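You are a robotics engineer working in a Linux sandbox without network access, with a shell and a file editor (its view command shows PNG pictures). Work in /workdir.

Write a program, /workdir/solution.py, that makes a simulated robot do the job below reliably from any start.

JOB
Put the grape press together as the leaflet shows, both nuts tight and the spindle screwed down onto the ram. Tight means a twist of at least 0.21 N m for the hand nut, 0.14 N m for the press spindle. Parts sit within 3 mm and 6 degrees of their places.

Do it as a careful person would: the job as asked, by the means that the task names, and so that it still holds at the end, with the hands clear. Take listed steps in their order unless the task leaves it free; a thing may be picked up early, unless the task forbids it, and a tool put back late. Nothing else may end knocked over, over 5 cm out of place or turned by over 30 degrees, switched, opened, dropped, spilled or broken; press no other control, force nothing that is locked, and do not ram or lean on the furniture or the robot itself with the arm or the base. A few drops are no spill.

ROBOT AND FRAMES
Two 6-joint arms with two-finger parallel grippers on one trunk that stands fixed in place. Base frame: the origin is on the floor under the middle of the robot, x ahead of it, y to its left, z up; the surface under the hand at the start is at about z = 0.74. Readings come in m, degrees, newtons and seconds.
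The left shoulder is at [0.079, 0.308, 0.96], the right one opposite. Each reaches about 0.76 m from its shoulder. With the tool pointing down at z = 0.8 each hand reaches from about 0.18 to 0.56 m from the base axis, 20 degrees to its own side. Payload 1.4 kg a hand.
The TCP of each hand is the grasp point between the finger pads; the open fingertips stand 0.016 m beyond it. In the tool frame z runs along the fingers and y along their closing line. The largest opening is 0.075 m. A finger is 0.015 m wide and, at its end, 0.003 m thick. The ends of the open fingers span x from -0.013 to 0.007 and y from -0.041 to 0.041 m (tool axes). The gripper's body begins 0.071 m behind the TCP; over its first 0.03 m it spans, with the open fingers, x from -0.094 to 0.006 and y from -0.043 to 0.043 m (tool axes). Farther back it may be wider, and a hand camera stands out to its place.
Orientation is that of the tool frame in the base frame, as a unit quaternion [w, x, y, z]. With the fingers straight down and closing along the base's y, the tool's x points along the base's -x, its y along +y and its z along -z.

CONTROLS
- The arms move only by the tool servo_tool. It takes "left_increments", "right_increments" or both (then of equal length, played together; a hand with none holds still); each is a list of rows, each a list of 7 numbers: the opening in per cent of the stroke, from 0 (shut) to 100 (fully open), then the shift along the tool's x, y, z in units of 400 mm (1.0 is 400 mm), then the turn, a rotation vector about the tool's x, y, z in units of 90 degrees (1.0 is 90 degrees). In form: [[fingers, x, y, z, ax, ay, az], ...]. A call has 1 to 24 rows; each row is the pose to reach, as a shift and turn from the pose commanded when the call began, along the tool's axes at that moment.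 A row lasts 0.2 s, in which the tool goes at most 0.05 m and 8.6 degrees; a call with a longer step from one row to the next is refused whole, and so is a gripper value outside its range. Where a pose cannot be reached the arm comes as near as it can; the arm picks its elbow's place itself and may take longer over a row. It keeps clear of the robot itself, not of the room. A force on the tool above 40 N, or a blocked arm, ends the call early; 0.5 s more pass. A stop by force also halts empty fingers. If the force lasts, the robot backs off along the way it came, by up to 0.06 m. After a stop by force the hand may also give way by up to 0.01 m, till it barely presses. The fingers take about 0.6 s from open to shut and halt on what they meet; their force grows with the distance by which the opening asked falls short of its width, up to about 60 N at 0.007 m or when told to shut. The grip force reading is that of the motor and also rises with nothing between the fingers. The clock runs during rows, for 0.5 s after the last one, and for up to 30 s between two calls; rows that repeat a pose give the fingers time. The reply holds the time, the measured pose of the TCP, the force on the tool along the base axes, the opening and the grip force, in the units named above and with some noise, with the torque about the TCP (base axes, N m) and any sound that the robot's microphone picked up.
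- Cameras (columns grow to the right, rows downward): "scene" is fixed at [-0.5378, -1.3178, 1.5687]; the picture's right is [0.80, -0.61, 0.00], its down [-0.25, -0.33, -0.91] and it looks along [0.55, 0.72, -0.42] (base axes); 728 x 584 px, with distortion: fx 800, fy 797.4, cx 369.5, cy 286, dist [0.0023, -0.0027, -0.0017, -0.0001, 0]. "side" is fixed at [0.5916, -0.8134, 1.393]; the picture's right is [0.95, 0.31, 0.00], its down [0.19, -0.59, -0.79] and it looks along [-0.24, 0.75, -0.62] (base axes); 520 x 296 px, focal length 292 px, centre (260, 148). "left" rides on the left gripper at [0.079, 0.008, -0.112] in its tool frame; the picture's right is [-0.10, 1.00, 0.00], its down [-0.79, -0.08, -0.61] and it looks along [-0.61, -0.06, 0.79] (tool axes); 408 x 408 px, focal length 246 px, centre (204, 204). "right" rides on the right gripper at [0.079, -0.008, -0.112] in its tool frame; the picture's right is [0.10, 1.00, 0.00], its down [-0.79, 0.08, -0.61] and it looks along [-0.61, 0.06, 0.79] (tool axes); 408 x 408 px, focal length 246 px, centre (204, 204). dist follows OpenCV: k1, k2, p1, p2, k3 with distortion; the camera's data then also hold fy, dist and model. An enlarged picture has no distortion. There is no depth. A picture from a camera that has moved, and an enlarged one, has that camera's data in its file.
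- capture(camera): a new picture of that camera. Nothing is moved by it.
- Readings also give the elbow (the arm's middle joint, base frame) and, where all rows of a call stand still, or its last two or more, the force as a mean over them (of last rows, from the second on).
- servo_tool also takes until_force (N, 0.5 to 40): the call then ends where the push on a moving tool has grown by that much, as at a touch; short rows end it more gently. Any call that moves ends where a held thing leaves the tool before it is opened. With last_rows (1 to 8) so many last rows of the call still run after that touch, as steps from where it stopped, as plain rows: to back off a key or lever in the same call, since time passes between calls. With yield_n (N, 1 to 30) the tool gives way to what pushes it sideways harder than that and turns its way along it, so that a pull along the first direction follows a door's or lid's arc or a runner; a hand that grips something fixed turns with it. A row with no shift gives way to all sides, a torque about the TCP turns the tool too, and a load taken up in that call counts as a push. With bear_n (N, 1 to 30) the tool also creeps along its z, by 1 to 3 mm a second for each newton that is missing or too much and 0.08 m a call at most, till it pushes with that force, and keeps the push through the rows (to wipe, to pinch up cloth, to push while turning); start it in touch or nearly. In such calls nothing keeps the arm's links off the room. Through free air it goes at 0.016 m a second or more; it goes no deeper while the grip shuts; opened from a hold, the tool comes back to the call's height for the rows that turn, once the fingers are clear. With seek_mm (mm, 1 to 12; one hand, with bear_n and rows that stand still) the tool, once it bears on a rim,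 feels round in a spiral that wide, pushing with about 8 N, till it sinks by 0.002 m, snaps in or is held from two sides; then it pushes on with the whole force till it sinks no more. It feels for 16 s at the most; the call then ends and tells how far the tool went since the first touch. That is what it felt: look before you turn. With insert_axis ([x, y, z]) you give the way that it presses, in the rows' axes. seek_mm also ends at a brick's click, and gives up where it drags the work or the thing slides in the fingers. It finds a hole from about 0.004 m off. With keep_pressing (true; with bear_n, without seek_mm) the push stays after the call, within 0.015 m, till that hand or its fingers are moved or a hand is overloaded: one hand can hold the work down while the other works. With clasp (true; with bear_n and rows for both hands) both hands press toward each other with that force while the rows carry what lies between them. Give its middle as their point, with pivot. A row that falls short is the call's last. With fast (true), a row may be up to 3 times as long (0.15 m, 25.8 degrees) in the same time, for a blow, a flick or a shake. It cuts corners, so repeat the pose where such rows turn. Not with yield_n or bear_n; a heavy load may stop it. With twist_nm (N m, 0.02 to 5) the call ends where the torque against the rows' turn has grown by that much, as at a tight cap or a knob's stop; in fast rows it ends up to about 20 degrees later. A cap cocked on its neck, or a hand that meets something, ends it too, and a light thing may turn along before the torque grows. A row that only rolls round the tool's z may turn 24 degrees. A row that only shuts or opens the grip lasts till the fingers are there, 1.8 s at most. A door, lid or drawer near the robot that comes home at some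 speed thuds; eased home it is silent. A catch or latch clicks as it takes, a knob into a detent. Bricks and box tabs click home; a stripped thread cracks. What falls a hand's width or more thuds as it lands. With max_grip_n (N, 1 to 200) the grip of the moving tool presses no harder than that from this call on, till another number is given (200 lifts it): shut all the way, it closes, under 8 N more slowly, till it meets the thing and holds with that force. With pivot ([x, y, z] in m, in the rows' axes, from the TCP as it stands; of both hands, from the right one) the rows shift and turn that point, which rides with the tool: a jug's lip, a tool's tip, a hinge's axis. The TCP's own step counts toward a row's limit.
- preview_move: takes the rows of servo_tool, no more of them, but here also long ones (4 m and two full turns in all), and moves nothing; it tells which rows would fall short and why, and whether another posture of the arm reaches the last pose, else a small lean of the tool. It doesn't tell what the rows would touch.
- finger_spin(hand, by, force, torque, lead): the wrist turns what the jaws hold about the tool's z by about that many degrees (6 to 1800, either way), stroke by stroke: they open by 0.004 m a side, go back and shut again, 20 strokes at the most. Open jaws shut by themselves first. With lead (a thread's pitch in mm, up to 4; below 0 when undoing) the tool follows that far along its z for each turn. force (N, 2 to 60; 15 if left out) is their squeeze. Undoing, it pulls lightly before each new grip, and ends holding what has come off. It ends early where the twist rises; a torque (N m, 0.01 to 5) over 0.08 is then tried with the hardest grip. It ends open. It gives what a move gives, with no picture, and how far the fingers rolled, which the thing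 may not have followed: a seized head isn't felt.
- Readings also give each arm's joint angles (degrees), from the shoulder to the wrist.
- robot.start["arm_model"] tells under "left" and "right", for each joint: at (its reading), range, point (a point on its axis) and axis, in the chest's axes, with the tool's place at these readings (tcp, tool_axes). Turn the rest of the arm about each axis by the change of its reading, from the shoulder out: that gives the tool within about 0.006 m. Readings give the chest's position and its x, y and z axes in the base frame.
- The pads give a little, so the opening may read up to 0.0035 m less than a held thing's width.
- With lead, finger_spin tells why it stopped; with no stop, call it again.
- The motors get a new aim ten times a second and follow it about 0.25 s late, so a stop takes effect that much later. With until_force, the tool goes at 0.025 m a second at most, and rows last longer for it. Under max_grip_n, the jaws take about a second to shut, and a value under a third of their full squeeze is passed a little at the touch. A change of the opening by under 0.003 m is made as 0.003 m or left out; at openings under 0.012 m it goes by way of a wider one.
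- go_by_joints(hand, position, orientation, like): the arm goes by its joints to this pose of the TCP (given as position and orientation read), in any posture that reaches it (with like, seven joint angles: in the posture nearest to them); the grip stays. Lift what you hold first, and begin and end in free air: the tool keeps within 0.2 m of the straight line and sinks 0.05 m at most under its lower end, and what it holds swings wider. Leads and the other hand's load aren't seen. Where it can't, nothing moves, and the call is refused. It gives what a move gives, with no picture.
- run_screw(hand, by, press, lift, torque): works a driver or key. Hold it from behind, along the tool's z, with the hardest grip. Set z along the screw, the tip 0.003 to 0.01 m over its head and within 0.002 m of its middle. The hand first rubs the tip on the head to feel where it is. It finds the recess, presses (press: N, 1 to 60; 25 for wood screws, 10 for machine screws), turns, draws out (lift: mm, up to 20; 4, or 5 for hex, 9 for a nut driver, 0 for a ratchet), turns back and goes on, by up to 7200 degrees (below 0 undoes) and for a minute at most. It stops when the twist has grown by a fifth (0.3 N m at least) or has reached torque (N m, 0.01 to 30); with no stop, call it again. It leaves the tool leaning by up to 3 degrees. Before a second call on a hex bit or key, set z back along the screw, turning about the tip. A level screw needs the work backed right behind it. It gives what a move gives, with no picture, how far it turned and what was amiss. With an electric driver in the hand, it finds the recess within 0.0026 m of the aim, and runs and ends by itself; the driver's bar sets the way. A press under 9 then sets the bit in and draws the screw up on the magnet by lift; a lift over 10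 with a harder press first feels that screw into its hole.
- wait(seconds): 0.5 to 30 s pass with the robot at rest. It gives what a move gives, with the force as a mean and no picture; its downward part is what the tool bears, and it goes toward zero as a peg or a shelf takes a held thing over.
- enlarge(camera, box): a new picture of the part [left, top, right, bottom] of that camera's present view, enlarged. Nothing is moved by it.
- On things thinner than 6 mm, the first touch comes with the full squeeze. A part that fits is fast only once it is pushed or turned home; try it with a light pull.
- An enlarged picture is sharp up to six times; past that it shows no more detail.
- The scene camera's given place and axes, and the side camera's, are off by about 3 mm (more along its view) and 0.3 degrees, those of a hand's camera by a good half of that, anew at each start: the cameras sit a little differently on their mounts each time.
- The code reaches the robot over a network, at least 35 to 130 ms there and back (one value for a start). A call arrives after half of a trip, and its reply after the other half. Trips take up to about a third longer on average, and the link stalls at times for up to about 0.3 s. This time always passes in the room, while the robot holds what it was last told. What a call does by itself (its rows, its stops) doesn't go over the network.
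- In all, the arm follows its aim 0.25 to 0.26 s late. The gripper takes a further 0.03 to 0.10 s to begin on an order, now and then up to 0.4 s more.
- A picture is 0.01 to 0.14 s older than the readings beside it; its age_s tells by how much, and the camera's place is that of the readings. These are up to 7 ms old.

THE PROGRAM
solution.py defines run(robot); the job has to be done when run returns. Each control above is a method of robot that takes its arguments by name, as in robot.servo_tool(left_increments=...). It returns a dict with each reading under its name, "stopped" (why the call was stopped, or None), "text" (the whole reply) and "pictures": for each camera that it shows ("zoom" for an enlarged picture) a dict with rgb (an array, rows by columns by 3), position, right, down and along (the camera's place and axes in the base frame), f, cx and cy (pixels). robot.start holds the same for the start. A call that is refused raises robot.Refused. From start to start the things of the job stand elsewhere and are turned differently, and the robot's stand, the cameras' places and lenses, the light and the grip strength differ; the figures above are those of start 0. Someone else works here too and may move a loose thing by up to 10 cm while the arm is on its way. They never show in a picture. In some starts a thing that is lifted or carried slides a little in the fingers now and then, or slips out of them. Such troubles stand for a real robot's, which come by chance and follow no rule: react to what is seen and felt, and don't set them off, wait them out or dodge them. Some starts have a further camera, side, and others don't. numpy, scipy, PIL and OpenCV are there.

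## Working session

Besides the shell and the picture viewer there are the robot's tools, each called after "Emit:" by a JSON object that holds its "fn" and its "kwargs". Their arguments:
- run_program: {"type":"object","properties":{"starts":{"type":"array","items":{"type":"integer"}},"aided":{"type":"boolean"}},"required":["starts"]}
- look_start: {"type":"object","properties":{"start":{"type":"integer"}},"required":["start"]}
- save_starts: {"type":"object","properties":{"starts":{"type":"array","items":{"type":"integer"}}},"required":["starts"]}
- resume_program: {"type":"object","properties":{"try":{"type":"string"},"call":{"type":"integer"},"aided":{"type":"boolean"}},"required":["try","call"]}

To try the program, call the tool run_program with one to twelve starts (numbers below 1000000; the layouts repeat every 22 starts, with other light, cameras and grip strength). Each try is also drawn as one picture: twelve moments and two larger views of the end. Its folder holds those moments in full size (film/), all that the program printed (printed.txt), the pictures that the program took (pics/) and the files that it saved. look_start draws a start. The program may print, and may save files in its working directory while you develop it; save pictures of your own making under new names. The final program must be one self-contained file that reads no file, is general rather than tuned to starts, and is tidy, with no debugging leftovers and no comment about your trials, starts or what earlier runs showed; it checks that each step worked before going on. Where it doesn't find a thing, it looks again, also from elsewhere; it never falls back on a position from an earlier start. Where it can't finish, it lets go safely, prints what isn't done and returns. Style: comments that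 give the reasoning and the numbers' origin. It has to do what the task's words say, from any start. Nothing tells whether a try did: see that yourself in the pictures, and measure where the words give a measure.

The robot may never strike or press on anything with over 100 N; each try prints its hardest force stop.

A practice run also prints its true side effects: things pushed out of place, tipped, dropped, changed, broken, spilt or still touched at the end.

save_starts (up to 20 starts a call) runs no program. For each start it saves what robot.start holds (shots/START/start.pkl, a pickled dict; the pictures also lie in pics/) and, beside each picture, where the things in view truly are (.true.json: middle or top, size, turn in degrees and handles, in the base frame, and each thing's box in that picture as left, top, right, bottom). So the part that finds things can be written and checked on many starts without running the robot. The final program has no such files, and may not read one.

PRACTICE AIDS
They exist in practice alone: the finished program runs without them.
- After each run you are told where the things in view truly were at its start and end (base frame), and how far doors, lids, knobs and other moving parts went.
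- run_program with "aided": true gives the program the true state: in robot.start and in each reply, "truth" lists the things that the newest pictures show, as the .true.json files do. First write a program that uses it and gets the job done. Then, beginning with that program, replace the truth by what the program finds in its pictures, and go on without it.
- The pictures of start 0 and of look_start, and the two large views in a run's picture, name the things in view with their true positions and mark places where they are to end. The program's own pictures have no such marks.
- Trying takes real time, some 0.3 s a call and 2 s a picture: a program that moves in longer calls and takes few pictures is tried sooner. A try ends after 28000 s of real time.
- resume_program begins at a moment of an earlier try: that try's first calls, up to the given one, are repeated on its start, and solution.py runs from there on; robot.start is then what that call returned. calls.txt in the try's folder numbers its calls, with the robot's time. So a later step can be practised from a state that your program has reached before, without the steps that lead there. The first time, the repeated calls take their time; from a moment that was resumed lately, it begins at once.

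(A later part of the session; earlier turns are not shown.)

```bash
cd /workdir && cat src/j_job.py
```

```text
# ---------------------------------------------------------------------------
# The job
# ---------------------------------------------------------------------------
BAR_SEAT = FLOOR + TUBE_LENGTH
NUT_SEAT = BAR_SEAT + BAR_HEIGHT
RAM_TOP = FLOOR + DISH_FLOOR + RAM_HEIGHT
NUT_START, SPINDLE_START = 155, 130     # how far they slide down before their threads catch
TRIES = 10


class EyePair(Socket):
    """A staple's place follows the two eyes as they truly stand."""

    def __init__(self, pan, halves, side):
        super().__init__(pan, STAPLE, shift(0, side * EYE_Y * MM, (FLOOR + EYE_TOP - LEG) * MM), over(LEG), True)
        self.halves = halves

    @property
    def pose(self):
        both = np.array([(EYE_X, y, EYE_TOP - LEG) for y in (-EYE_Y, EYE_Y)]) * MM
        eyes = np.vstack([apply(inv(self.owner.pose) @ half.pose, both) for half in self.halves])
        first, second = sorted(eyes[np.argsort(lengths(eyes - self.local[:3, 3]))[:2]].tolist())
        (x, y, _), (dx, dy, _) = np.add(first, second) / 2, np.subtract(second, first)
        return self.owner.pose @ placed(x, y, self.local[2, 3], math.atan2(dy, dx))


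class Thread(Socket):
    """Where a knob is when it is tight. `start` is the place that it is screwed down from."""

    def __init__(self, owner, kind, x, tight, caught, top, pitch, torque):
        super().__init__(owner, kind, shift(x * MM, 0, tight * MM), guided=True)
        self.start = Socket(owner, kind, shift(x * MM, 0, caught * MM), over(top - caught), True)
        self.pitch, self.torque, self.tight = pitch * MM, torque, False


def leaflet_steps(world):
    """The places in the press, in the leaflet's order. Those of one step may be filled in any order."""
    pan, bar, sides = world.one(PAN), world.one(BAR), (-1, 1)

    def on_pan(kind, x, z, stops, guided=False, yaw=0):
        return Socket(pan, kind, placed(x * MM, 0, z * MM, yaw), stops, guided)

    # A half has 2 to 3 mm of room between the dish (17 mm high) and the pan's ring (11.6 mm). It comes
    # down a little to the outside, clear of the dish and the other half, and moves in over the ring.
    sideways = (12, 95, 4), (12, 27, 2), (12, 14.5, 2), (0, 14.5, 1), (0, 2, 0.9)
    return [[on_pan(DISH, 0, FLOOR, [(0, 25, 4), (0, 11, 2.5), (0, 2, 0.8)])],
            [on_pan(HALF, 0, FLOOR, sideways, yaw=yaw) for yaw in (0, math.pi)],
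            [EyePair(pan, world.all(HALF), side) for side in sides],
            [on_pan(RAM, 0, FLOOR + DISH_FLOOR, [(0, 92, 2.5), (0, 26, 2), (0, 16.5, 1.3), (0, 2, 0.9)])],
            [on_pan(TUBE, side * ROD_X, FLOOR, over(ROD_TOP - FLOOR), True) for side in sides],
            [on_pan(BAR, 0, BAR_SEAT, over(ROD_TOP - BAR_SEAT), True)],
            [Thread(pan, NUT, side * ROD_X, NUT_SEAT, NUT_START, ROD_TOP, 1.25, 0.21) for side in sides],
            [Thread(bar, SPINDLE, 0, RAM_TOP - BAR_SEAT, SPINDLE_START - BAR_SEAT, BAR_HEIGHT, 3, 0.14)]]


# Where to look for things: headings outward from each shoulder (degrees) and distances. The second round fills the gaps.
LOOKOUTS = ([(-25, 0.25), (-60, 0.33), (-45, 0.55), (-8, 0.55), (30, 0.5), (25, 0.28)],
            [(70, 0.25), (110, 0.25), (68, 0.52), (12, 0.67), (10, 0.4), (-28, 0.67), (-30, 0.4), (-62, 0.5), (-45, 0.15), (0, 0.15)])


class Job:
    def __init__(self, robot):
        self.world = World(robot)
        self.planner = Planner(self.world)
        self.workers = {hand: Worker(self.world, self.planner, hand) for hand in self.world.hands}
        self.steps = leaflet_steps(self.world)
        self.shunned = {thing: [] for thing in self.world.things}
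        self.finished = []

    def worker(self, hand):
        """The hand's Worker, once the other arm is out of its way."""
        for other in self.workers.values():
            if other.hand is not hand:
                other.park()
        return self.workers[hand]

    def survey(self, kinds):
        """Looks at one spot after another until all things of these kinds are found. Leads come first."""
        world, visited = self.world, []
        spots = [(hand, hand.arm.base + distance * radial(hand.arm.sign * heading))
                 for lookouts in LOOKOUTS for hand in world.hands for heading, distance in lookouts]
        if world.leads:
            spots.sort(key=lambda entry: min(norm((entry[1] - lead)[:2]) for lead in world.leads))
        while spots and not all(thing.known for kind in kinds for thing in world.all(kind)):
            while world.leads:
                lead = world.leads.pop()
                if len(visited) < 40 and all(norm((lead - spot)[:2]) > 0.07 for spot in visited):
                    spots.insert(0, (min(world.hands, key=lambda hand: norm(lead - hand.arm.base)), lead))
            hand, spot = spots.pop(0)
            visited.append(spot)
            self.worker(hand).scout(spot)
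        world.leads.clear()

    def seated(self, goal, lenience):
        """Whether a part sits in the place, with a margin to the 3 mm allowed that narrows with each try."""
        thing = self.world.sitter(goal)
        if not thing:
            return False
        miss = goal.miss(thing)
        aside = (adjoint(shift(*-thing.shape.middle * (X + Y))) @ miss)[:2]
        allowed = (2 + 0.5 * lenience + 2 * goal.guided) * MM
        return (max(norm(aside), abs(miss[5]) * thing.shape.radius * (not goal.guided)) < allowed
                and miss[2] < 5 * MM and norm(miss[3:5]) < (5 + 3 * goal.guided) * DEG)

    def fill(self, goal):
        """Brings a part to its place in the press."""
        puts = 0
        if goal not in self.world.sockets:
            self.world.sockets.append(goal)
        for _ in range(14):
            if self.seated(goal, max(puts - 1, 0)):
                return
            sitter = self.world.sitter(goal)
            loose = [thing for thing in self.world.all(goal.kind) if thing.known and thing.root is not goal.owner.root]
            routes = []
            for thing in [sitter] if sitter else [thing for thing in loose if thing.held] or loose:
                try:
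                    routes.append((*self.planner.route(thing, goal, self.shunned[thing]), thing))
                except Trouble:
                    continue
            if not routes:
                raise Trouble(f"no {goal.kind.name} can be brought to its place")
            hand, grip, place, _, thing = min(routes, key=lambda route: route[3])
            worker = self.worker(hand)
            if thing.held:
                worker.put(thing, place)
                puts += place is goal
            else:
                self.shunned[thing].append((hand, grip.square))
                worker.pick(thing, grip)
                self.shunned[thing].pop()
        raise Trouble(f"the {goal.kind.name} doesn't stay in its place")

    def complete(self, goal):
        if not isinstance(goal, Thread):
            return self.fill(goal)
        self.fill(goal.start)
        thing = self.world.sitter(goal.start)
        hand, grip, angles = self.planner.strokes(thing, goal)
        self.worker(hand).screw(thing, goal, grip, angles)

    def take_stock(self):
        for worker in self.workers.values():
            thing = worker.held
            if thing and worker.arm.opening < 1.5 * MM:
                self.world.lose(thing)
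                worker.arm.carry(0)
            if not worker.parked:
                worker.retreat()

    def achieve(self, goal):
        for _ in range(4):
            try:
                self.survey([PAN, goal.kind])
                return self.complete(goal)
            except Trouble:
                self.take_stock()
        raise Trouble("giving up")

    def do(self):
        for worker in self.workers.values():
            worker.park()
        self.survey(KINDS)
        for step in self.steps:
            for goal in sorted(step, key=lambda goal: -apply(goal.pose, goal.kind.shape.middle)[0]):
                self.achieve(goal)
        for worker in self.workers.values():
            worker.park()


def run(robot):
    Job(robot).do()
```

```bash
cd /workdir && cat src/h_plan.py
```

```text
# ---------------------------------------------------------------------------
# Planning: which hand takes a part how, where it changes grip, and how the arm gets there
# ---------------------------------------------------------------------------
ROOM = 20 * MM          # kept on the way; the arm strays by up to half as much from its path
GAP = 12 * MM           # how much wider than a part the fingers open
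REACH_IN = 32 * MM      # from this far back the fingers go in straight
REGRIP = 2.5            # the cost of setting a part down and taking it up again


class Surroundings:
    """All that an arm has to keep clear of, leaving out the things in `but`."""

    def __init__(self, world, hand, but=()):
        self.hand = hand
        self.solids = [world.trunk] + [(thing.shape, thing.pose) for thing in world.known(but) if not thing.held]
        other = next(h for h in world.hands if h is not hand)
        self.other = [balls[FINGERS:] for balls in other.arm.balls(other.q, other.arm.opening)]

    def balls(self, q, opening):
        """The arm's balls; those of body and links, which were measured more coarsely, are made larger."""
        centres, radii = self.hand.arm.balls(q, opening)
        return centres, radii + np.where(np.arange(len(radii)) < FINGERS, 0, radii / 5)

    @staticmethod
    def distance(centres, radii, solids):
        """The least distance of each set of balls from the solids, up to a little over ROOM."""
        least = np.full(centres.shape[:-1], 1.5 * ROOM)
        radii = np.broadcast_to(radii, least.shape)
        for shape, pose in solids:
            local = apply(inv(pose), centres)
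            near = np.maximum(shape.bounds[0] - local, local - shape.bounds[1]).max(axis=-1) < radii + least
            least[near] = np.minimum(least[near], shape.distance(local[near]) - radii[near])
        return least.min(axis=-1)

    def clearance(self, q, opening, held=None):
        """How far the arm and what it holds are from everything else, for a stack of postures."""
        centres, radii = self.balls(q, opening)
        apart = (lengths(centres[:, FINGERS:, None] - self.other[0]) - self.other[1]).min(axis=-1) - radii[FINGERS:]
        if held:
            T = self.hand.arm.tool(q) @ held.local
            centres = np.concatenate([centres, held.shape.skin @ T[:, :3, :3].swapaxes(1, 2) + T[:, None, :3, 3]], axis=1)
            radii = np.r_[radii, np.zeros(len(held.shape.skin))]
        return np.minimum.reduce([self.distance(centres, radii, self.solids), apart.min(axis=-1),
                                  (centres[..., 2] - radii).min(axis=-1) - TABLE])

    def opening(self, tool, width):
        """The opening that gives the fingers the most room on their way in to a pose."""
        q = self.hand.arm.joints(np.array([tool @ shift(0, 0, -back) for back in np.linspace(0, REACH_IN, 5)]))
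        openings = np.minimum(width + GAP * np.array([0.7, 1, 1.3, 1.6, 2]), STROKE)
        rooms = [self.distance(*(part[..., :FINGERS, :] if part.ndim > 1 else part[:FINGERS] for part in self.balls(q, opening)),
                               self.solids).min() - opening / 20 for opening in openings]
        return openings[np.argmax(rooms)]

    def path(self, goal, opening, held=None):
        """Postures to go through from the present one to the goal: straight if that is clear, else by higher ones."""
        arm, ends = self.hand.arm, np.array([self.hand.q, goal])
        raised = [(1 - share) * ends[0] + share * ends[1] + np.array([0, -back, fold, back - fold - tip, 0, 0]) * DEG
                  for share in (0, 0.5, 1) for back in (6, 14, 28, 45) for fold in (-12, 5, 25) for tip in (0, 20)]
        nodes = np.vstack([ends, np.clip(raised, LOWEST + 3 * DEG, HIGHEST - 3 * DEG)])
        tight, places = self.clearance(ends, opening, held), arm.tool(ends)[:, :3, 3]

        def clear(q, room):
            # Next to its ends the way may be as narrow as they are.
            away = lengths(arm.tool(q)[:, None, :3, 3] - places)
            return self.clearance(q, opening, held) > np.minimum(room, (tight - 1.5 * MM + 0.15 * away).min(axis=1))

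        for room in (ROOM, ROOM / 2):
            free = nodes[clear(nodes, room)]
            costs = lengths((free[:, None] - free) * [1, 1, 1, 0.6, 0.5, 0.3]) + 0.2
            tried = set()
            while len(tried) < 150:
                total, before = shortest_path(costs, indices=0, return_predecessors=True)
                if total[1] == np.inf:
                    break
                way = [1]
                while way[0]:
                    way.insert(0, before[way[0]])
                legs = [leg for leg in zip(way, way[1:]) if leg not in tried]
                if not legs:
                    return list(free[way[1:]])
                i, j = legs[0]
                tried.add((i, j))
                if not clear(np.linspace(free[i], free[j], 3 + int(norm(free[j] - free[i]) / (2.5 * DEG))), room).all():
                    costs[i, j] = costs[j, i] = np.inf
        raise Trouble(f"the {arm.side} arm finds no clear way")


class Planner:
    def __init__(self, world):
        self.world = world

    def rate(self, hand, thing, place, grips, roughly=False, spare=1.0):
        """The cost of each grip on the thing at a place, for each of its equal turns; inf where it won't do.

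        `roughly` asks only whether the arm reaches; `spare` scales the margins asked for.
        """
        tools = place.pose @ thing.kind.turns @ np.array([grip.pose for grip in grips])[:, None]
        # The pads are to lie beside the part, not over and under it.
        askew = np.abs(tools[..., 2, 1])
        costs = np.where(askew < 0.6, 4 * askew + [[grip.cost] for grip in grips], np.inf)
        fit = np.nonzero(costs < np.inf)
        # The empty hand comes and goes along its fingers, the part along the place's way.
        poses = [tools[fit] @ shift(0, 0, -back) for back in ((0,) if roughly else (0, 0.4 * REACH_IN, REACH_IN))]
        poses += [shift(*stop) @ tools[fit] for stop in place.way[:1 if roughly else None]]
        q = hand.arm.joints(np.stack(poses, axis=1))
        loose = slack(q - hand.offset).min(axis=1)
        # A stretched arm is softer, and a wrist bent far sideways follows less well.
        stretch = ramp(q[:, 0, 2], 75 * DEG, LOWEST[2]) + (q[:, 0, 4] / HIGHEST[4]) ** 2
        own = np.where(loose > spare * 2.5 * DEG, stretch + 2 * ramp(loose, 14 * DEG, 2.5 * DEG) ** 2, np.inf)
        if not roughly:
            around = Surroundings(self.world, hand, [thing])
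            widths = np.array([grip.width for grip in grips])[fit[0]]
            for width in set(widths):
                some = (widths == width) & (own < np.inf)
                centres, radii = around.balls(q[some], width + GAP)
                room = around.distance(centres, radii, around.solids).min(axis=1, initial=1)
                # The open fingers also have to get past the part itself, which looks the same at every turn.
                itself = around.distance(centres[:, :3], radii, [(thing.shape, place.pose)]).min(axis=1, initial=1)
                table = (centres[:, 0, :, 2] - radii).min(axis=1, initial=1) - TABLE
                own[some] += np.where(np.minimum.reduce([room, itself, table]) > (spare - 0.5) * 3 * MM,
                                      3 * ramp(room, 14 * MM, 0) ** 2 + 2 * ramp(itself, 4.5 * MM, 1.5 * MM), np.inf)
            if place.owner:
                landmarks = apply(place.owner.root.pose, place.owner.root.shape.skin[:60])
                own += 2 * ramp(self.world.cameras[hand].shows(shift(*place.way[-1]) @ tools[fit], landmarks), 0.15, 0)
        costs[fit] += own
        return costs

    def spare_places(self, thing):
        """Where the thing can be set down between grips: in its holder, or on the table amid the other things."""
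        kind, others = thing.kind, self.world.known([thing])
        places = [rack for rack in self.world.racks
                  if rack.kind is kind and rack.owner.known and self.world.sitter(rack) in (None, thing)]
        points = np.vstack([apply(other.pose, other.shape.skin) for other in self.world.known() if not other.held])
        table = cv2.convexHull(points[points[:, 2] < TABLE + 0.03, :2].astype(np.float32))
        cells = np.array([(x, y, 0) for x in np.arange(0.22, 0.66, 0.035) for y in np.arange(-0.45, 0.75, 0.035)
                          if cv2.pointPolygonTest(table, (float(x), float(y)), True) > 0.6 * kind.shape.radius])
        solids = [(other.shape, other.pose) for other in others]
        for rest, wobble in zip(kind.rests, kind.wobbles):
            for pose in kind.lying(30, [rest]):
                room = Surroundings.distance(apply(pose, kind.shape.skin[:60]) + cells[:, None], 0, solids)
                places += [Socket(None, kind, shift(*cell) @ pose, wobble=wobble) for cell in cells[room > ROOM]]
        return places

    def takes(self, thing, shunned):
        """For each hand and grip: the cost of taking the thing where it is, and the Grip to go in with."""
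        place, grips, found = thing.place, thing.kind.grips, []
        for hand in self.world.hands:
            found += zip(self.rate(hand, thing, place, grips).min(axis=1), grips)
        if min(cost for cost, _ in found) > 4:
            for k, (hand, grip) in enumerate(itertools.product(self.world.hands, grips)):
                costs = self.rate(hand, thing, place, grip.makeshifts, spare=0.6).min(axis=1) + 1
                if costs.min() < found[k][0]:
                    found[k] = costs.min(), grip.makeshifts[costs.argmin()]
        return [(cost + 4 * shunned.count((hand, grip.square)), grip)
                for (cost, grip), hand in zip(found, np.repeat(self.world.hands, len(grips)))]

    def route(self, thing, goal, shunned=()):
        """The first leg of the best way to the goal: the hand, its Grip, the place to go to, and the whole cost.

        Each pair in `shunned` is a hand and a Grip that have failed on this thing.
        """
        kind, hands = thing.kind, self.world.hands
        holds = list(itertools.product(hands, kind.grips))
        if thing.held:
            first = [(np.inf, None)] * len(holds) + [(0, thing.grip)]
            holds.append((thing.parent, thing.grip))
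        else:
            first = self.takes(thing, list(shunned))

        def row(place, roughly):
            costs = [self.rate(hand, thing, place, kind.grips, roughly).min(axis=1) for hand in hands]
            if thing.held:
                # A part that is in the hand already is worth narrower margins.
                costs.append(self.rate(thing.parent, thing, place, [holds[-1][1]], roughly, 0.4).min(axis=1))
            return np.concatenate(costs) + (place is not goal) * (REGRIP + place.wobble) / 2

        taking = np.array([cost for cost, _ in first])
        places, costs = [goal], row(goal, False)[None]
        if (taking + costs[0]).min() > taking.min() + costs[0].min() + REGRIP or np.isinf(taking + costs[0]).all():
            places += self.spare_places(thing)
            costs = np.array([costs[0]] + [row(place, True) for place in places[1:]])
        # Places are checked for room only once the best way leads through them.
        checked = np.arange(len(places)) == 0
        while True:
            onward, steps = np.where(np.arange(len(places)) == 0, 0, np.inf), []
            for _ in range(3):
                totals = costs + onward[:, None]
                by_hold = totals.min(axis=0)
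                steps.append((totals.argmin(axis=0), (costs + by_hold).argmin(axis=1)))
                onward[1:] = (costs + by_hold).min(axis=1)[1:]
            hold, total = (taking + by_hold).argmin(), (taking + by_hold).min()
            if total == np.inf:
                raise Trouble(f"no hand gets the {kind.name} to its place")
            way = [steps[-1][0][hold]]
            for next_place, next_hold in steps[-2::-1]:
                way.append(next_place[next_hold[way[-1]]] if way[-1] else 0)
            if checked[way].all():
                return holds[hold][0], first[hold][1], places[way[0]], total
            for k in way:
                if not checked[k]:
                    costs[k], checked[k] = row(places[k], False), True
            # The longer the search, the more an unchecked place has to promise.
            costs[~checked] += 0.01

    def strokes(self, thing, thread):
        """The hand, the Grip and the turns to go through, clockwise, that screw a knob down in few and easy strokes."""
        kind, options = thing.kind, []
        wide = [Grip(grip.pose, min(grip.width + GAP, STROKE - GAP), grip.cost) for grip in kind.grips if grip.width > 0.03]
        ends = [Socket(None, kind, kind.stance(pose), [(0, 0, 0)]) for pose in (thing.pose, thread.pose)]
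        for hand in self.world.hands:
            costs = np.maximum(*[self.rate(hand, thing, place, wide) for place in ends])
            for (grip, row), first, count in itertools.product(zip(wide, costs), range(len(kind.turns)), range(3, 14)):
                run = first - np.arange(count)
                options.append((row[run].mean() + 12 / (count - 1), hand, grip, run * math.tau / len(kind.turns)))
        cost, *best = min(options, key=lambda option: option[0])
        if cost == np.inf:
            raise Trouble(f"no hand can turn the {kind.name}")
        return best
```

```bash
cd /workdir && cat src/g_world.py
```

```text
# ---------------------------------------------------------------------------
# The world: finding the things and keeping track of them
# ---------------------------------------------------------------------------
ARM_REACH = 0.80        # nothing of the job lies farther from both shoulders
HALF_TURN = turn(Z * math.pi)


def along_own(pose, doubt, axes):
    """A covariance given along other axes and about their origin, told along the pose's own."""
    A = adjoint(inv(pose) @ axes)
    return A @ doubt @ A.T


class Thing(Frame):
    def __init__(self, belief, kind):
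        super().__init__(belief, None, UPRIGHT, np.zeros((6, 6)))
        self.kind, self.shape = kind, kind.shape
        self.found = False      # and not lost since
        self.socket = None      # the place that it sits in, unless that is the bare table

    @property
    def middle(self):
        return apply(self.pose, self.shape.middle)

    @property
    def known(self):
        return self.found and self.root.found

    @property
    def root(self):
        """The thing at the bottom of those that it sits on."""
        return self.parent.root if isinstance(self.parent, Thing) else self

    @property
    def held(self):
        return self.known and isinstance(self.parent, Hand)

    @property
    def place(self):
        """Where it is, as a Socket with the way out of it."""
        if self.socket:
            return Socket(self.parent, self.kind, inv(self.parent.pose) @ self.kind.stance(self.pose),
                          self.socket.stops / MM, self.socket.guided)
        return Socket(None, self.kind, self.kind.stance(self.pose))

    @property
    def grip(self):
        """The Grip that it is truly held in, with a round thing's roll taken out."""
        pose = inv(self.local)
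        roll = math.atan2(pose[0, 1], pose[1, 1]) * self.kind.round
        return Grip(turn(Z * roll) @ pose, self.parent.arm.opening)

    def play(self, mm, degrees):
        """The covariance of sliding so far: any way in the fingers, else across the table."""
        if not self.held:
            mm, degrees = (X + Y) * mm, Z * degrees
        return along_own(self.pose, spread(mm, degrees), shift(*self.middle))


def over(depth):
    """The stops for a part that a rod or hole takes over `depth` mm above its seat."""
    return (0, depth + 11, 2.5), (0, depth + 3, 0.8)


class Socket:
    """A place for a kind of part: on the press, in a holder or, with no owner, on the table.

    `stops` are the points on the way in at which to look and correct: mm along its x, mm upward, and how
    near the part has to be there. A `guided` part is led by a rod or hole from the last stop on.
    """

    def __init__(self, owner, kind, local, stops=((0, 25, 6), (0, 6, 2.5)), guided=False, wobble=0):
        self.owner, self.kind, self.local, self.guided, self.wobble = owner, kind, local, guided, wobble
        self.stops = np.array(stops) * MM

    @property
    def pose(self):
        return self.owner.pose @ self.local if self.owner else self.local

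    @property
    def way(self):
        """The stops as shifts in the base frame."""
        return self.stops[:, :2] @ (self.pose[:3, [0, 2]].T if self.owner else np.array([X, Z]))

    def miss(self, thing):
        """The step from this place to the thing, leaving out turns that make no difference."""
        step = min((step_to(self.pose @ S, thing.pose) for S in self.kind.turns), key=lambda s: norm(s[3:]))
        step[5] *= not self.kind.round
        return step


class Camera(Frame):
    def __init__(self, belief, hand, picture):
        self.given = inv(hand.arm.read) @ camera_pose(picture)
        super().__init__(belief, hand, self.given, spread(2, 0.25))
        self.name, self.whole = hand.arm.side, View.of(picture)
        # The gripper's body, low in the middle of the picture, is a neutral grey.
        height, width = picture["rgb"].shape[:2]
        body = picture["rgb"][3 * height // 4:, 3 * width // 8:5 * width // 8].mean(axis=(0, 1))
        self.balance = body.mean() / body

    def shows(self, tools, points):
        """The share of the points that lie in the picture's upper half, clear of the gripper, for a stack of tool poses."""
        seen_at = np.linalg.inv(tools @ self.local)[..., :3, :] @ np.c_[points, np.ones(len(points))].T
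        pixels = self.whole.project(seen_at.swapaxes(-1, -2))
        return (self.whole.inside(pixels) & (pixels[..., 1] < self.whole.centre[1])).mean(axis=-1)


class World:
    def __init__(self, robot):
        self.robot, self.belief = robot, Belief()
        self.hands = [Hand(self.belief, Arm(robot, side)) for side in ("left", "right")]
        self.cameras = {hand: Camera(self.belief, hand, robot.start["pictures"][hand.arm.side]) for hand in self.hands}
        self.things = [Thing(self.belief, kind) for kind in KINDS for _ in range(kind.count)]
        self.trunk = trunk_shape(), shift(*robot.start["chest position"])
        self.leads = []         # spots that are worth a look for what is missing
        holder, stand = self.one(HOLDER), self.one(TUBE_STAND)
        self.racks = [Socket(stand, TUBE, shift(0, y * MM, PEG_FOOT * MM), over(PEG_TOP - PEG_FOOT), True)
                      for y in (-PEG_Y, PEG_Y)]
        self.racks += [Socket(holder, STAPLE, shift(x * MM, 0, (HOLDER_TOP - LEG) * MM), over(LEG), True)
                       for x in STAPLE_HOLES]
        self.racks += [Socket(holder, SPINDLE, shift(SPINDLE_HOLE * MM, 0, 4 * MM), over(HOLDER_TOP - 4), True)]
        self.sockets = list(self.racks)     # and the places in the press that have been worked on

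    def all(self, kind):
        return [thing for thing in self.things if thing.kind is kind]

    def one(self, kind):
        return self.all(kind)[0]

    def known(self, but=()):
        return [thing for thing in self.things if thing.known and thing not in but]

    def doubt(self, frame, other):
        """How far off the one may be, sideways, as seen from the other."""
        return math.sqrt(np.linalg.eigvalsh(self.belief.doubt_between(frame, other)[:3, :3])[-1])

    def sitter(self, socket):
        return next((thing for thing in self.known() if thing.socket is socket), None)

    def grasp(self, hand, thing, grip):
        """The pads bring a part to their middle and square it up; along them it stays where it was."""
        error = min((step_to(thing.place.pose @ S @ grip.pose, hand.pose) for S in thing.kind.turns), key=norm)
        squared = error * [0, 1, 0, 1, 0, 1]
        self.belief.attach(thing, hand)
        thing.local, thing.socket = moved(UPRIGHT, squared) @ thing.local, None
        doubt = spread(1, (2.5, 2, 2.5)) + np.outer(squared, squared) / 3
        self.belief.loosen(thing, along_own(thing.pose, doubt, hand.pose))
        hand.arm.carry(thing.kind.mass, apply(thing.local, thing.shape.middle))

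    def release(self, thing, place):
        self.belief.attach(thing, place.owner)
        thing.socket = place if place.owner else None
        self.belief.loosen(thing, spread(1.5, 1.5))

    def bed(self, thing, place):
        """A part that seems to lie on its seat lies flat on it. That leaves the pictures only two axes to tell."""
        miss = place.miss(thing) * [0, 0, 1, 1, 1, 0]
        if place.owner and abs(miss[2]) < 5 * MM and norm(miss[3:]) < 5 * DEG:
            weight = np.diag([0, 0, 1, 1, 1, 0]) @ np.linalg.inv(spread(0.4, 0.5))
            self.belief.fuse(thing, place.owner, moved(thing.local, -miss), weight)

    def lose(self, thing):
        self.leads.append(thing.middle)
        self.belief.attach(thing, None)
        thing.found, thing.socket = False, None

    # --- pictures

    def picture(self, camera, points=None):
        """A new View: the whole picture, or enlarged to the given points in the base frame."""
        if points is None:
            picture = self.robot.capture(camera=camera.name)["pictures"][camera.name]
        else:
            whole, points = camera.whole, apply(inv(camera.pose), points)
            pixels = np.clip(whole.project(points), 0, whole.size)
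            low, high = pixels.min(axis=0), pixels.max(axis=0)
            least = max(1 / 6, whole.focal / max(points[:, 2].mean(), 0.1) / FINEST)
            size = np.floor(whole.size * np.clip(((high - low) / whole.size).max(), least, 1))
            corner = np.round(np.clip((low + high - size) / 2, 0, whole.size - size))
            box = [int(v) for v in (*corner, *(corner + size))]
            picture = self.robot.enlarge(camera=camera.name, box=box)["pictures"]["zoom"]
        # The camera's place has more digits than the hand's reading.
        arm = camera.parent.arm
        arm.read = camera_pose(picture) @ inv(camera.given)
        arm.q = arm.joints(arm.read)
        for hand in self.hands:
            hand.age()
        return View.of(picture, camera.balance)

    def robot_balls(self, camera):
        """The balls of both arms in a camera's frame, without those round the camera itself."""
        centres, radii = map(np.concatenate, zip(*(hand.arm.balls(hand.q, hand.arm.opening) for hand in self.hands)))
        centres = apply(inv(camera.pose), centres)
        ahead = centres[:, 2] > radii + 0.012
        return centres[ahead], radii[ahead] + 0.8 * MM

    def cover(self, camera, shape, pose, but):
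        """A test of which points (camera's frame) on a shape are hidden by the robot or by other things."""
        middle, to_camera = apply(pose, shape.middle), inv(camera.pose)

        def in_the_way(centres, radii):
            along = np.clip(centres @ middle / (middle @ middle), 0, 1)
            return lengths(centres - along[..., None] * middle) < radii + shape.radius + 0.03

        centres, radii = self.robot_balls(camera)
        near = in_the_way(centres, radii)
        centres, radii = centres[near], radii[near]
        solids = [(thing.shape, to_camera @ thing.pose) for thing in self.things
                  if thing is not but and (thing.known or (thing.found and thing.root is but))]
        solids = [(s, inv(T)) for s, T in solids if in_the_way(apply(T, s.middle), s.extent)]

        def hidden(points):
            along = np.clip(points @ centres.T / (points ** 2).sum(axis=1)[:, None], 0, 1)
            covered = (lengths(centres - along[..., None] * points[:, None]) < radii).any(axis=1)
            for solid, T in solids:
                covered |= solid.hides(apply(T, points), T[:3, 3])
            return covered
        return hidden

    def fit(self, view, camera, thing, extra=0, near=None):
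        """The best Fit of a thing, searched for as widely as it is in doubt and by `extra` more, or just `near` a pose."""
        guess, shape = inv(camera.pose) @ thing.pose, thing.shape
        doubt = self.belief.doubt_between(thing, camera) + extra
        start, reach = (guess, None) if near is None else (near, 1.5 * MM)
        hidden = self.cover(camera, shape, start, thing)
        if thing.kind is DISH and view.focal / norm(start[:3, 3]) > 800:     # its holes are then 3 pixels wide
            return SieveFit(view, shape, guess, doubt, hidden, start)
        unrolled = np.diag([1, 1, 1, 1, 1, 0.01 if thing.kind.round else 1])
        lobed = thing.kind.round and thing.kind.period and doubt[5, 5] > (5 * DEG) ** 2
        rolls = np.arange(-2, 2) * thing.kind.period / 4 * DEG if lobed else [0]
        fits = [Fit(view, shape, guess, doubt, hidden, pose @ turn(Z * roll), reach)
                for pose, roll in itertools.product(variants(view, shape, start, unrolled @ doubt @ unrolled), rolls)]
        return max(fits, key=lambda fit: fit.merit)

    def take(self, fit, frame, camera):
        """Takes a Fit into the filter. Shapes and edges are true only to tenths of a mm, and less in depth."""
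        middle = shift(*fit.shape.middle)
        sight = (inv(middle) @ inv(fit.pose))[:3, 3]
        floor = spread(0.15, 0.15 + 0.02 / fit.shape.radius)
        floor[:3, :3] += np.outer(sight, sight) * (0.002 + 0.12 * MM / fit.shape.radius) ** 2
        soften = np.linalg.inv(np.eye(6) + fit.weight @ along_own(UPRIGHT, floor, middle))
        weight = soften @ fit.weight
        step = step_to(inv(camera.pose) @ frame.pose, fit.pose)
        surprise = step @ np.linalg.solve(np.eye(6) + weight @ self.belief.doubt_between(frame, camera), weight) @ step
        if surprise > 25 and isinstance(frame, Thing):
            # Five times the doubt: the thing has moved, and the arm mustn't be blamed for it.
            step = adjoint(inv(middle)) @ step
            self.belief.loosen(frame, frame.play(norm(step[:3]) / MM, norm(step[3:]) / DEG))
        self.belief.fuse(frame, camera, fit.pose, weight, soften @ fit.pull)

    def track(self, view, camera, thing):
        """Measures a thing in a picture. True if it was seen, False if it is plainly gone, else None."""
        points = apply(inv(camera.pose) @ thing.pose, thing.shape.skin)
        if not (view.inside(view.project(points)) & (points[:, 2] > 0.02)).any():
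            return None
        fit = self.fit(view, camera, thing, spread(0.7, 0.5))
        if thing.kind is DISH and not isinstance(fit, SieveFit):
            return None
        plain = fit.share > 0.6 or (thing.held and fit.share > 0.25)
        if plain and not fit.sure:
            wider = self.fit(view, camera, thing, thing.play(6, 7) + spread(0.7, 0.5))
            fit = wider if wider.merit > fit.merit + 0.1 and wider.support > 0.85 else fit
        if fit.pixels > 50 and fit.support > 0.63 and fit.colour > 0.55:
            self.take(fit, thing, camera)
            return True
        near = norm(points.mean(axis=0)) < 0.38
        return False if plain and near and fit.merit < 0.85 and fit.support < 0.63 else None

    def see_fingers(self, view, camera):
        """Finds how the camera truly sits on its hand, from the fingers in its picture."""
        hand, shape = camera.parent, fingers_shape(camera.parent.arm.opening)
        guess = inv(camera.local)
        solids = [(thing.shape, inv(thing.pose) @ camera.pose) for thing in self.known()]
        fit = Fit(view, shape, guess, self.belief.doubt_between(hand, camera) + spread(0.3, 0.1),
                  lambda points: np.any([s.hides(apply(T, points), T[:3, 3]) for s, T in solids] + [points[:, 2] < 0], axis=0))
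        if fit.support > 0.7 and fit.share > 0.7:
            self.take(fit, hand, camera)

    def look(self, hand, things=(), closely=None):
        """Measures all that the hand's camera shows, then `things` again, enlarged to the points `closely`.

        Returns those of them that were seen. Loose things that are plainly gone are forgotten.
        """
        camera = self.cameras[hand]
        view = self.picture(camera)
        if not any(thing.held for thing in self.things):
            self.see_fingers(view, camera)
        seen = set()
        for thing in self.known():
            # The same view errs the same way again, so older pictures mustn't outweigh the newest.
            self.belief.loosen(thing, thing.play(0.2, 0.2) if thing.held else thing.play(0.1, 0.03))
            found = self.track(view, camera, thing)
            seen |= {thing} if found else set()
            if found is False and not thing.held and not thing.socket:
                self.lose(thing)
        if closely is not None:
            view = self.picture(camera, closely)
            seen |= {thing for thing in things if thing.known and self.track(view, camera, thing)}
        return seen

    # --- searching

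    def clashes(self, kind, pose, camera):
        """Whether a thing at this pose would lie inside a known one, or mostly behind them."""
        points, eye = apply(pose, kind.shape.spots[:80]), camera.pose[:3, 3]
        inside, behind = np.zeros((2, len(points)), bool)
        for other in self.known():
            T = inv(other.pose)
            if norm(other.middle - pose[:3, 3]) < other.shape.extent + 2 * kind.shape.radius + 0.2:
                inside |= other.shape.distance(apply(T, points)) < 1.5 * MM
                behind |= other.shape.hides(apply(T, points), apply(T, eye))
        return inside.mean() > 0.15 or behind.mean() > 0.6

    def propose(self, view, camera, kind):
        """Poses on the table at which the picture suggests a thing of this kind, the likeliest first."""
        shape, to_camera, eye = kind.shape, inv(camera.pose), camera.pose[:3, 3]
        pitch = max(0.04, 0.6 * shape.radius)
        poses = kind.lying(12 if shape.radius > 0.04 else 20)
        cells = np.array([(x, y, 0) for x in np.arange(-0.4, 0.95, pitch) for y in np.arange(-1.1, 1.1, pitch)])
        away = np.min([lengths((cells - hand.arm.base)[:, :2]) for hand in self.hands], axis=0)
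        cells = cells[away < ARM_REACH + shape.extent / 2]
        middles = apply(to_camera, cells + apply(poses[0], shape.middle))
        scales = view.focal / np.maximum(middles[:, 2], 1e-3)
        shown = view.inside(view.project(middles), -scales[:, None] * pitch / 2)
        shown &= (middles[:, 2] > 0.12) & (lengths(middles) < 0.8)
        found = []
        for cell, middle, scale in zip(cells[shown], middles[shown], scales[shown]):
            level = view.reduced(shape.radius * scale / 26)
            scale *= level.focal / view.focal
            reach = min(math.ceil(0.62 * pitch * scale), WIDEST_SCAN)
            near = int(reach + 0.7 * shape.radius * scale)
            x, y = np.maximum(np.round(level.project(middle)).astype(int) - near, 0)
            around = level.layers[:, y:y + 2 * near, x:x + 2 * near]
            cue = around[SLANTS + kind.stuff] * (around[:SLANTS].max(axis=0) > 0.3 if kind.stuff >= PALE else 1)
            if cue.sum() < 0.08 * (shape.radius * scale) ** 2:
                continue
            for pose in poses:
                guess = to_camera @ shift(*cell) @ pose
                edges, colour = scan(level, shape, guess, reach)
                scores = edges + 0.4 * colour
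                found.append((scores.max(), pose, shifted(level, shape, guess, scores)))
        proposals = []
        for score, pose, guess in sorted(found, key=lambda entry: -entry[0])[:80]:
            middle, ray = apply(pose, shape.middle), apply(camera.pose @ guess, shape.middle) - eye
            pose = shift(*(eye + ray * (middle - eye)[2] / ray[2] - middle)) @ pose
            again = any(norm(gap(pose, other) * [1, 1, 1, 0.1, 0.1, 0.1]) < 0.012 for other in proposals)
            if score > 0.4 and len(proposals) < 8 and not again and not self.clashes(kind, pose, camera):
                proposals.append(pose)
        return proposals

    def suppose(self, thing, pose, socket=None, mm=8, degrees=4):
        """Starts the thing's estimate afresh, in a socket or on the table, free to have slid and turned so far."""
        owner = socket and socket.owner
        thing.socket = socket
        self.belief.restart(thing, owner, inv(owner.pose) @ pose if owner else pose, spread(0.3, 0.3))
        rolling = spread(0, Z * 20 * thing.kind.round)
        self.belief.loosen(thing, rolling + (spread(1, 1) if socket else thing.play(mm, degrees)))

    def search(self, hand):
        """Looks in the hand's picture for the things that are missing."""
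        camera = self.cameras[hand]
        view = self.picture(camera)
        for centre, radius in zip(*self.robot_balls(camera)):
            cv2.circle(view.blind, np.round(view.project(centre)).astype(int).tolist(),
                       int(view.focal * radius / centre[2]) + 2, 1.0, -1)
        for kind in KINDS:
            missing = [thing for thing in self.all(kind) if not thing.found]
            # A tube on its peg looks like one on the table farther off, so its stand has to be known first.
            if not missing or (kind is TUBE and not self.one(TUBE_STAND).known):
                continue
            options = [(s.pose, s) for s in self.sockets if s.kind is kind and s.owner.known and not self.sitter(s)]
            options += [(pose, None) for pose in self.propose(view, camera, kind)]
            hints, glimpses = [], []
            for pose, socket in options:
                self.suppose(missing[0], pose, socket)
                fit = self.fit(view, camera, missing[0])
                # A corner of one white block looks like a corner of the other.
                whole = fit.share > (0.85 if kind in (HOLDER, TUBE_STAND) else 0.5)
                if whole and fit.support > 0.65 and fit.colour > 0.6:
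                    hints.append((fit, pose, socket))
                elif fit.share > 0.35 and fit.sure:
                    glimpses.append((fit.merit, apply(pose, kind.shape.middle)))
            hints.sort(key=lambda hint: -hint[0].merit)
            while hints and missing:
                first = hints[0][0].pose
                rivals = [hint for hint in hints if norm(np.cross(unit(apply(first, kind.shape.middle)),
                                                                  apply(hint[0].pose, kind.shape.middle))) < 0.03]
                hints = [hint for hint in hints if not any(hint is rival for rival in rivals)]
                if not self.clashes(kind, camera.pose @ first, camera) and self.confirm(missing[0], camera, rivals):
                    missing.pop(0)
            if missing and glimpses:
                self.leads.append(max(glimpses, key=lambda glimpse: glimpse[0])[1])

    def confirm(self, thing, camera, rivals):
        """Accepts the best of rival readings of one spot, if an enlarged picture bears it out."""
        corners = apply(camera.pose @ rivals[0][0].pose, thing.shape.skin)
        view = self.picture(camera, np.vstack([corners + 0.006, corners - 0.006]))
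        closer = []
        for fit, pose, socket in rivals[:5]:
            self.suppose(thing, pose, socket)
            closer.append((self.fit(view, camera, thing, near=fit.pose), pose, socket))
        fit, pose, socket = max(closer, key=lambda hint: hint[0].merit + 0.1 * bool(hint[2]))
        if thing.kind in (PAN, HOLDER):
            # Only a spout or some holes tell these from their half turn.
            self.suppose(thing, pose @ HALF_TURN)
            turned = self.fit(view, camera, thing, near=fit.pose @ HALF_TURN)
            if abs(turned.support - fit.support) < 0.03:
                return False
            fit, pose = (turned, pose @ HALF_TURN) if turned.support > fit.support else (fit, pose)
        thing.found = fit.support > 0.72 and fit.colour > 0.8
        if thing.found:
            self.suppose(thing, pose, socket, 50, 20)
            self.take(fit, thing, camera)
        return thing.found
```

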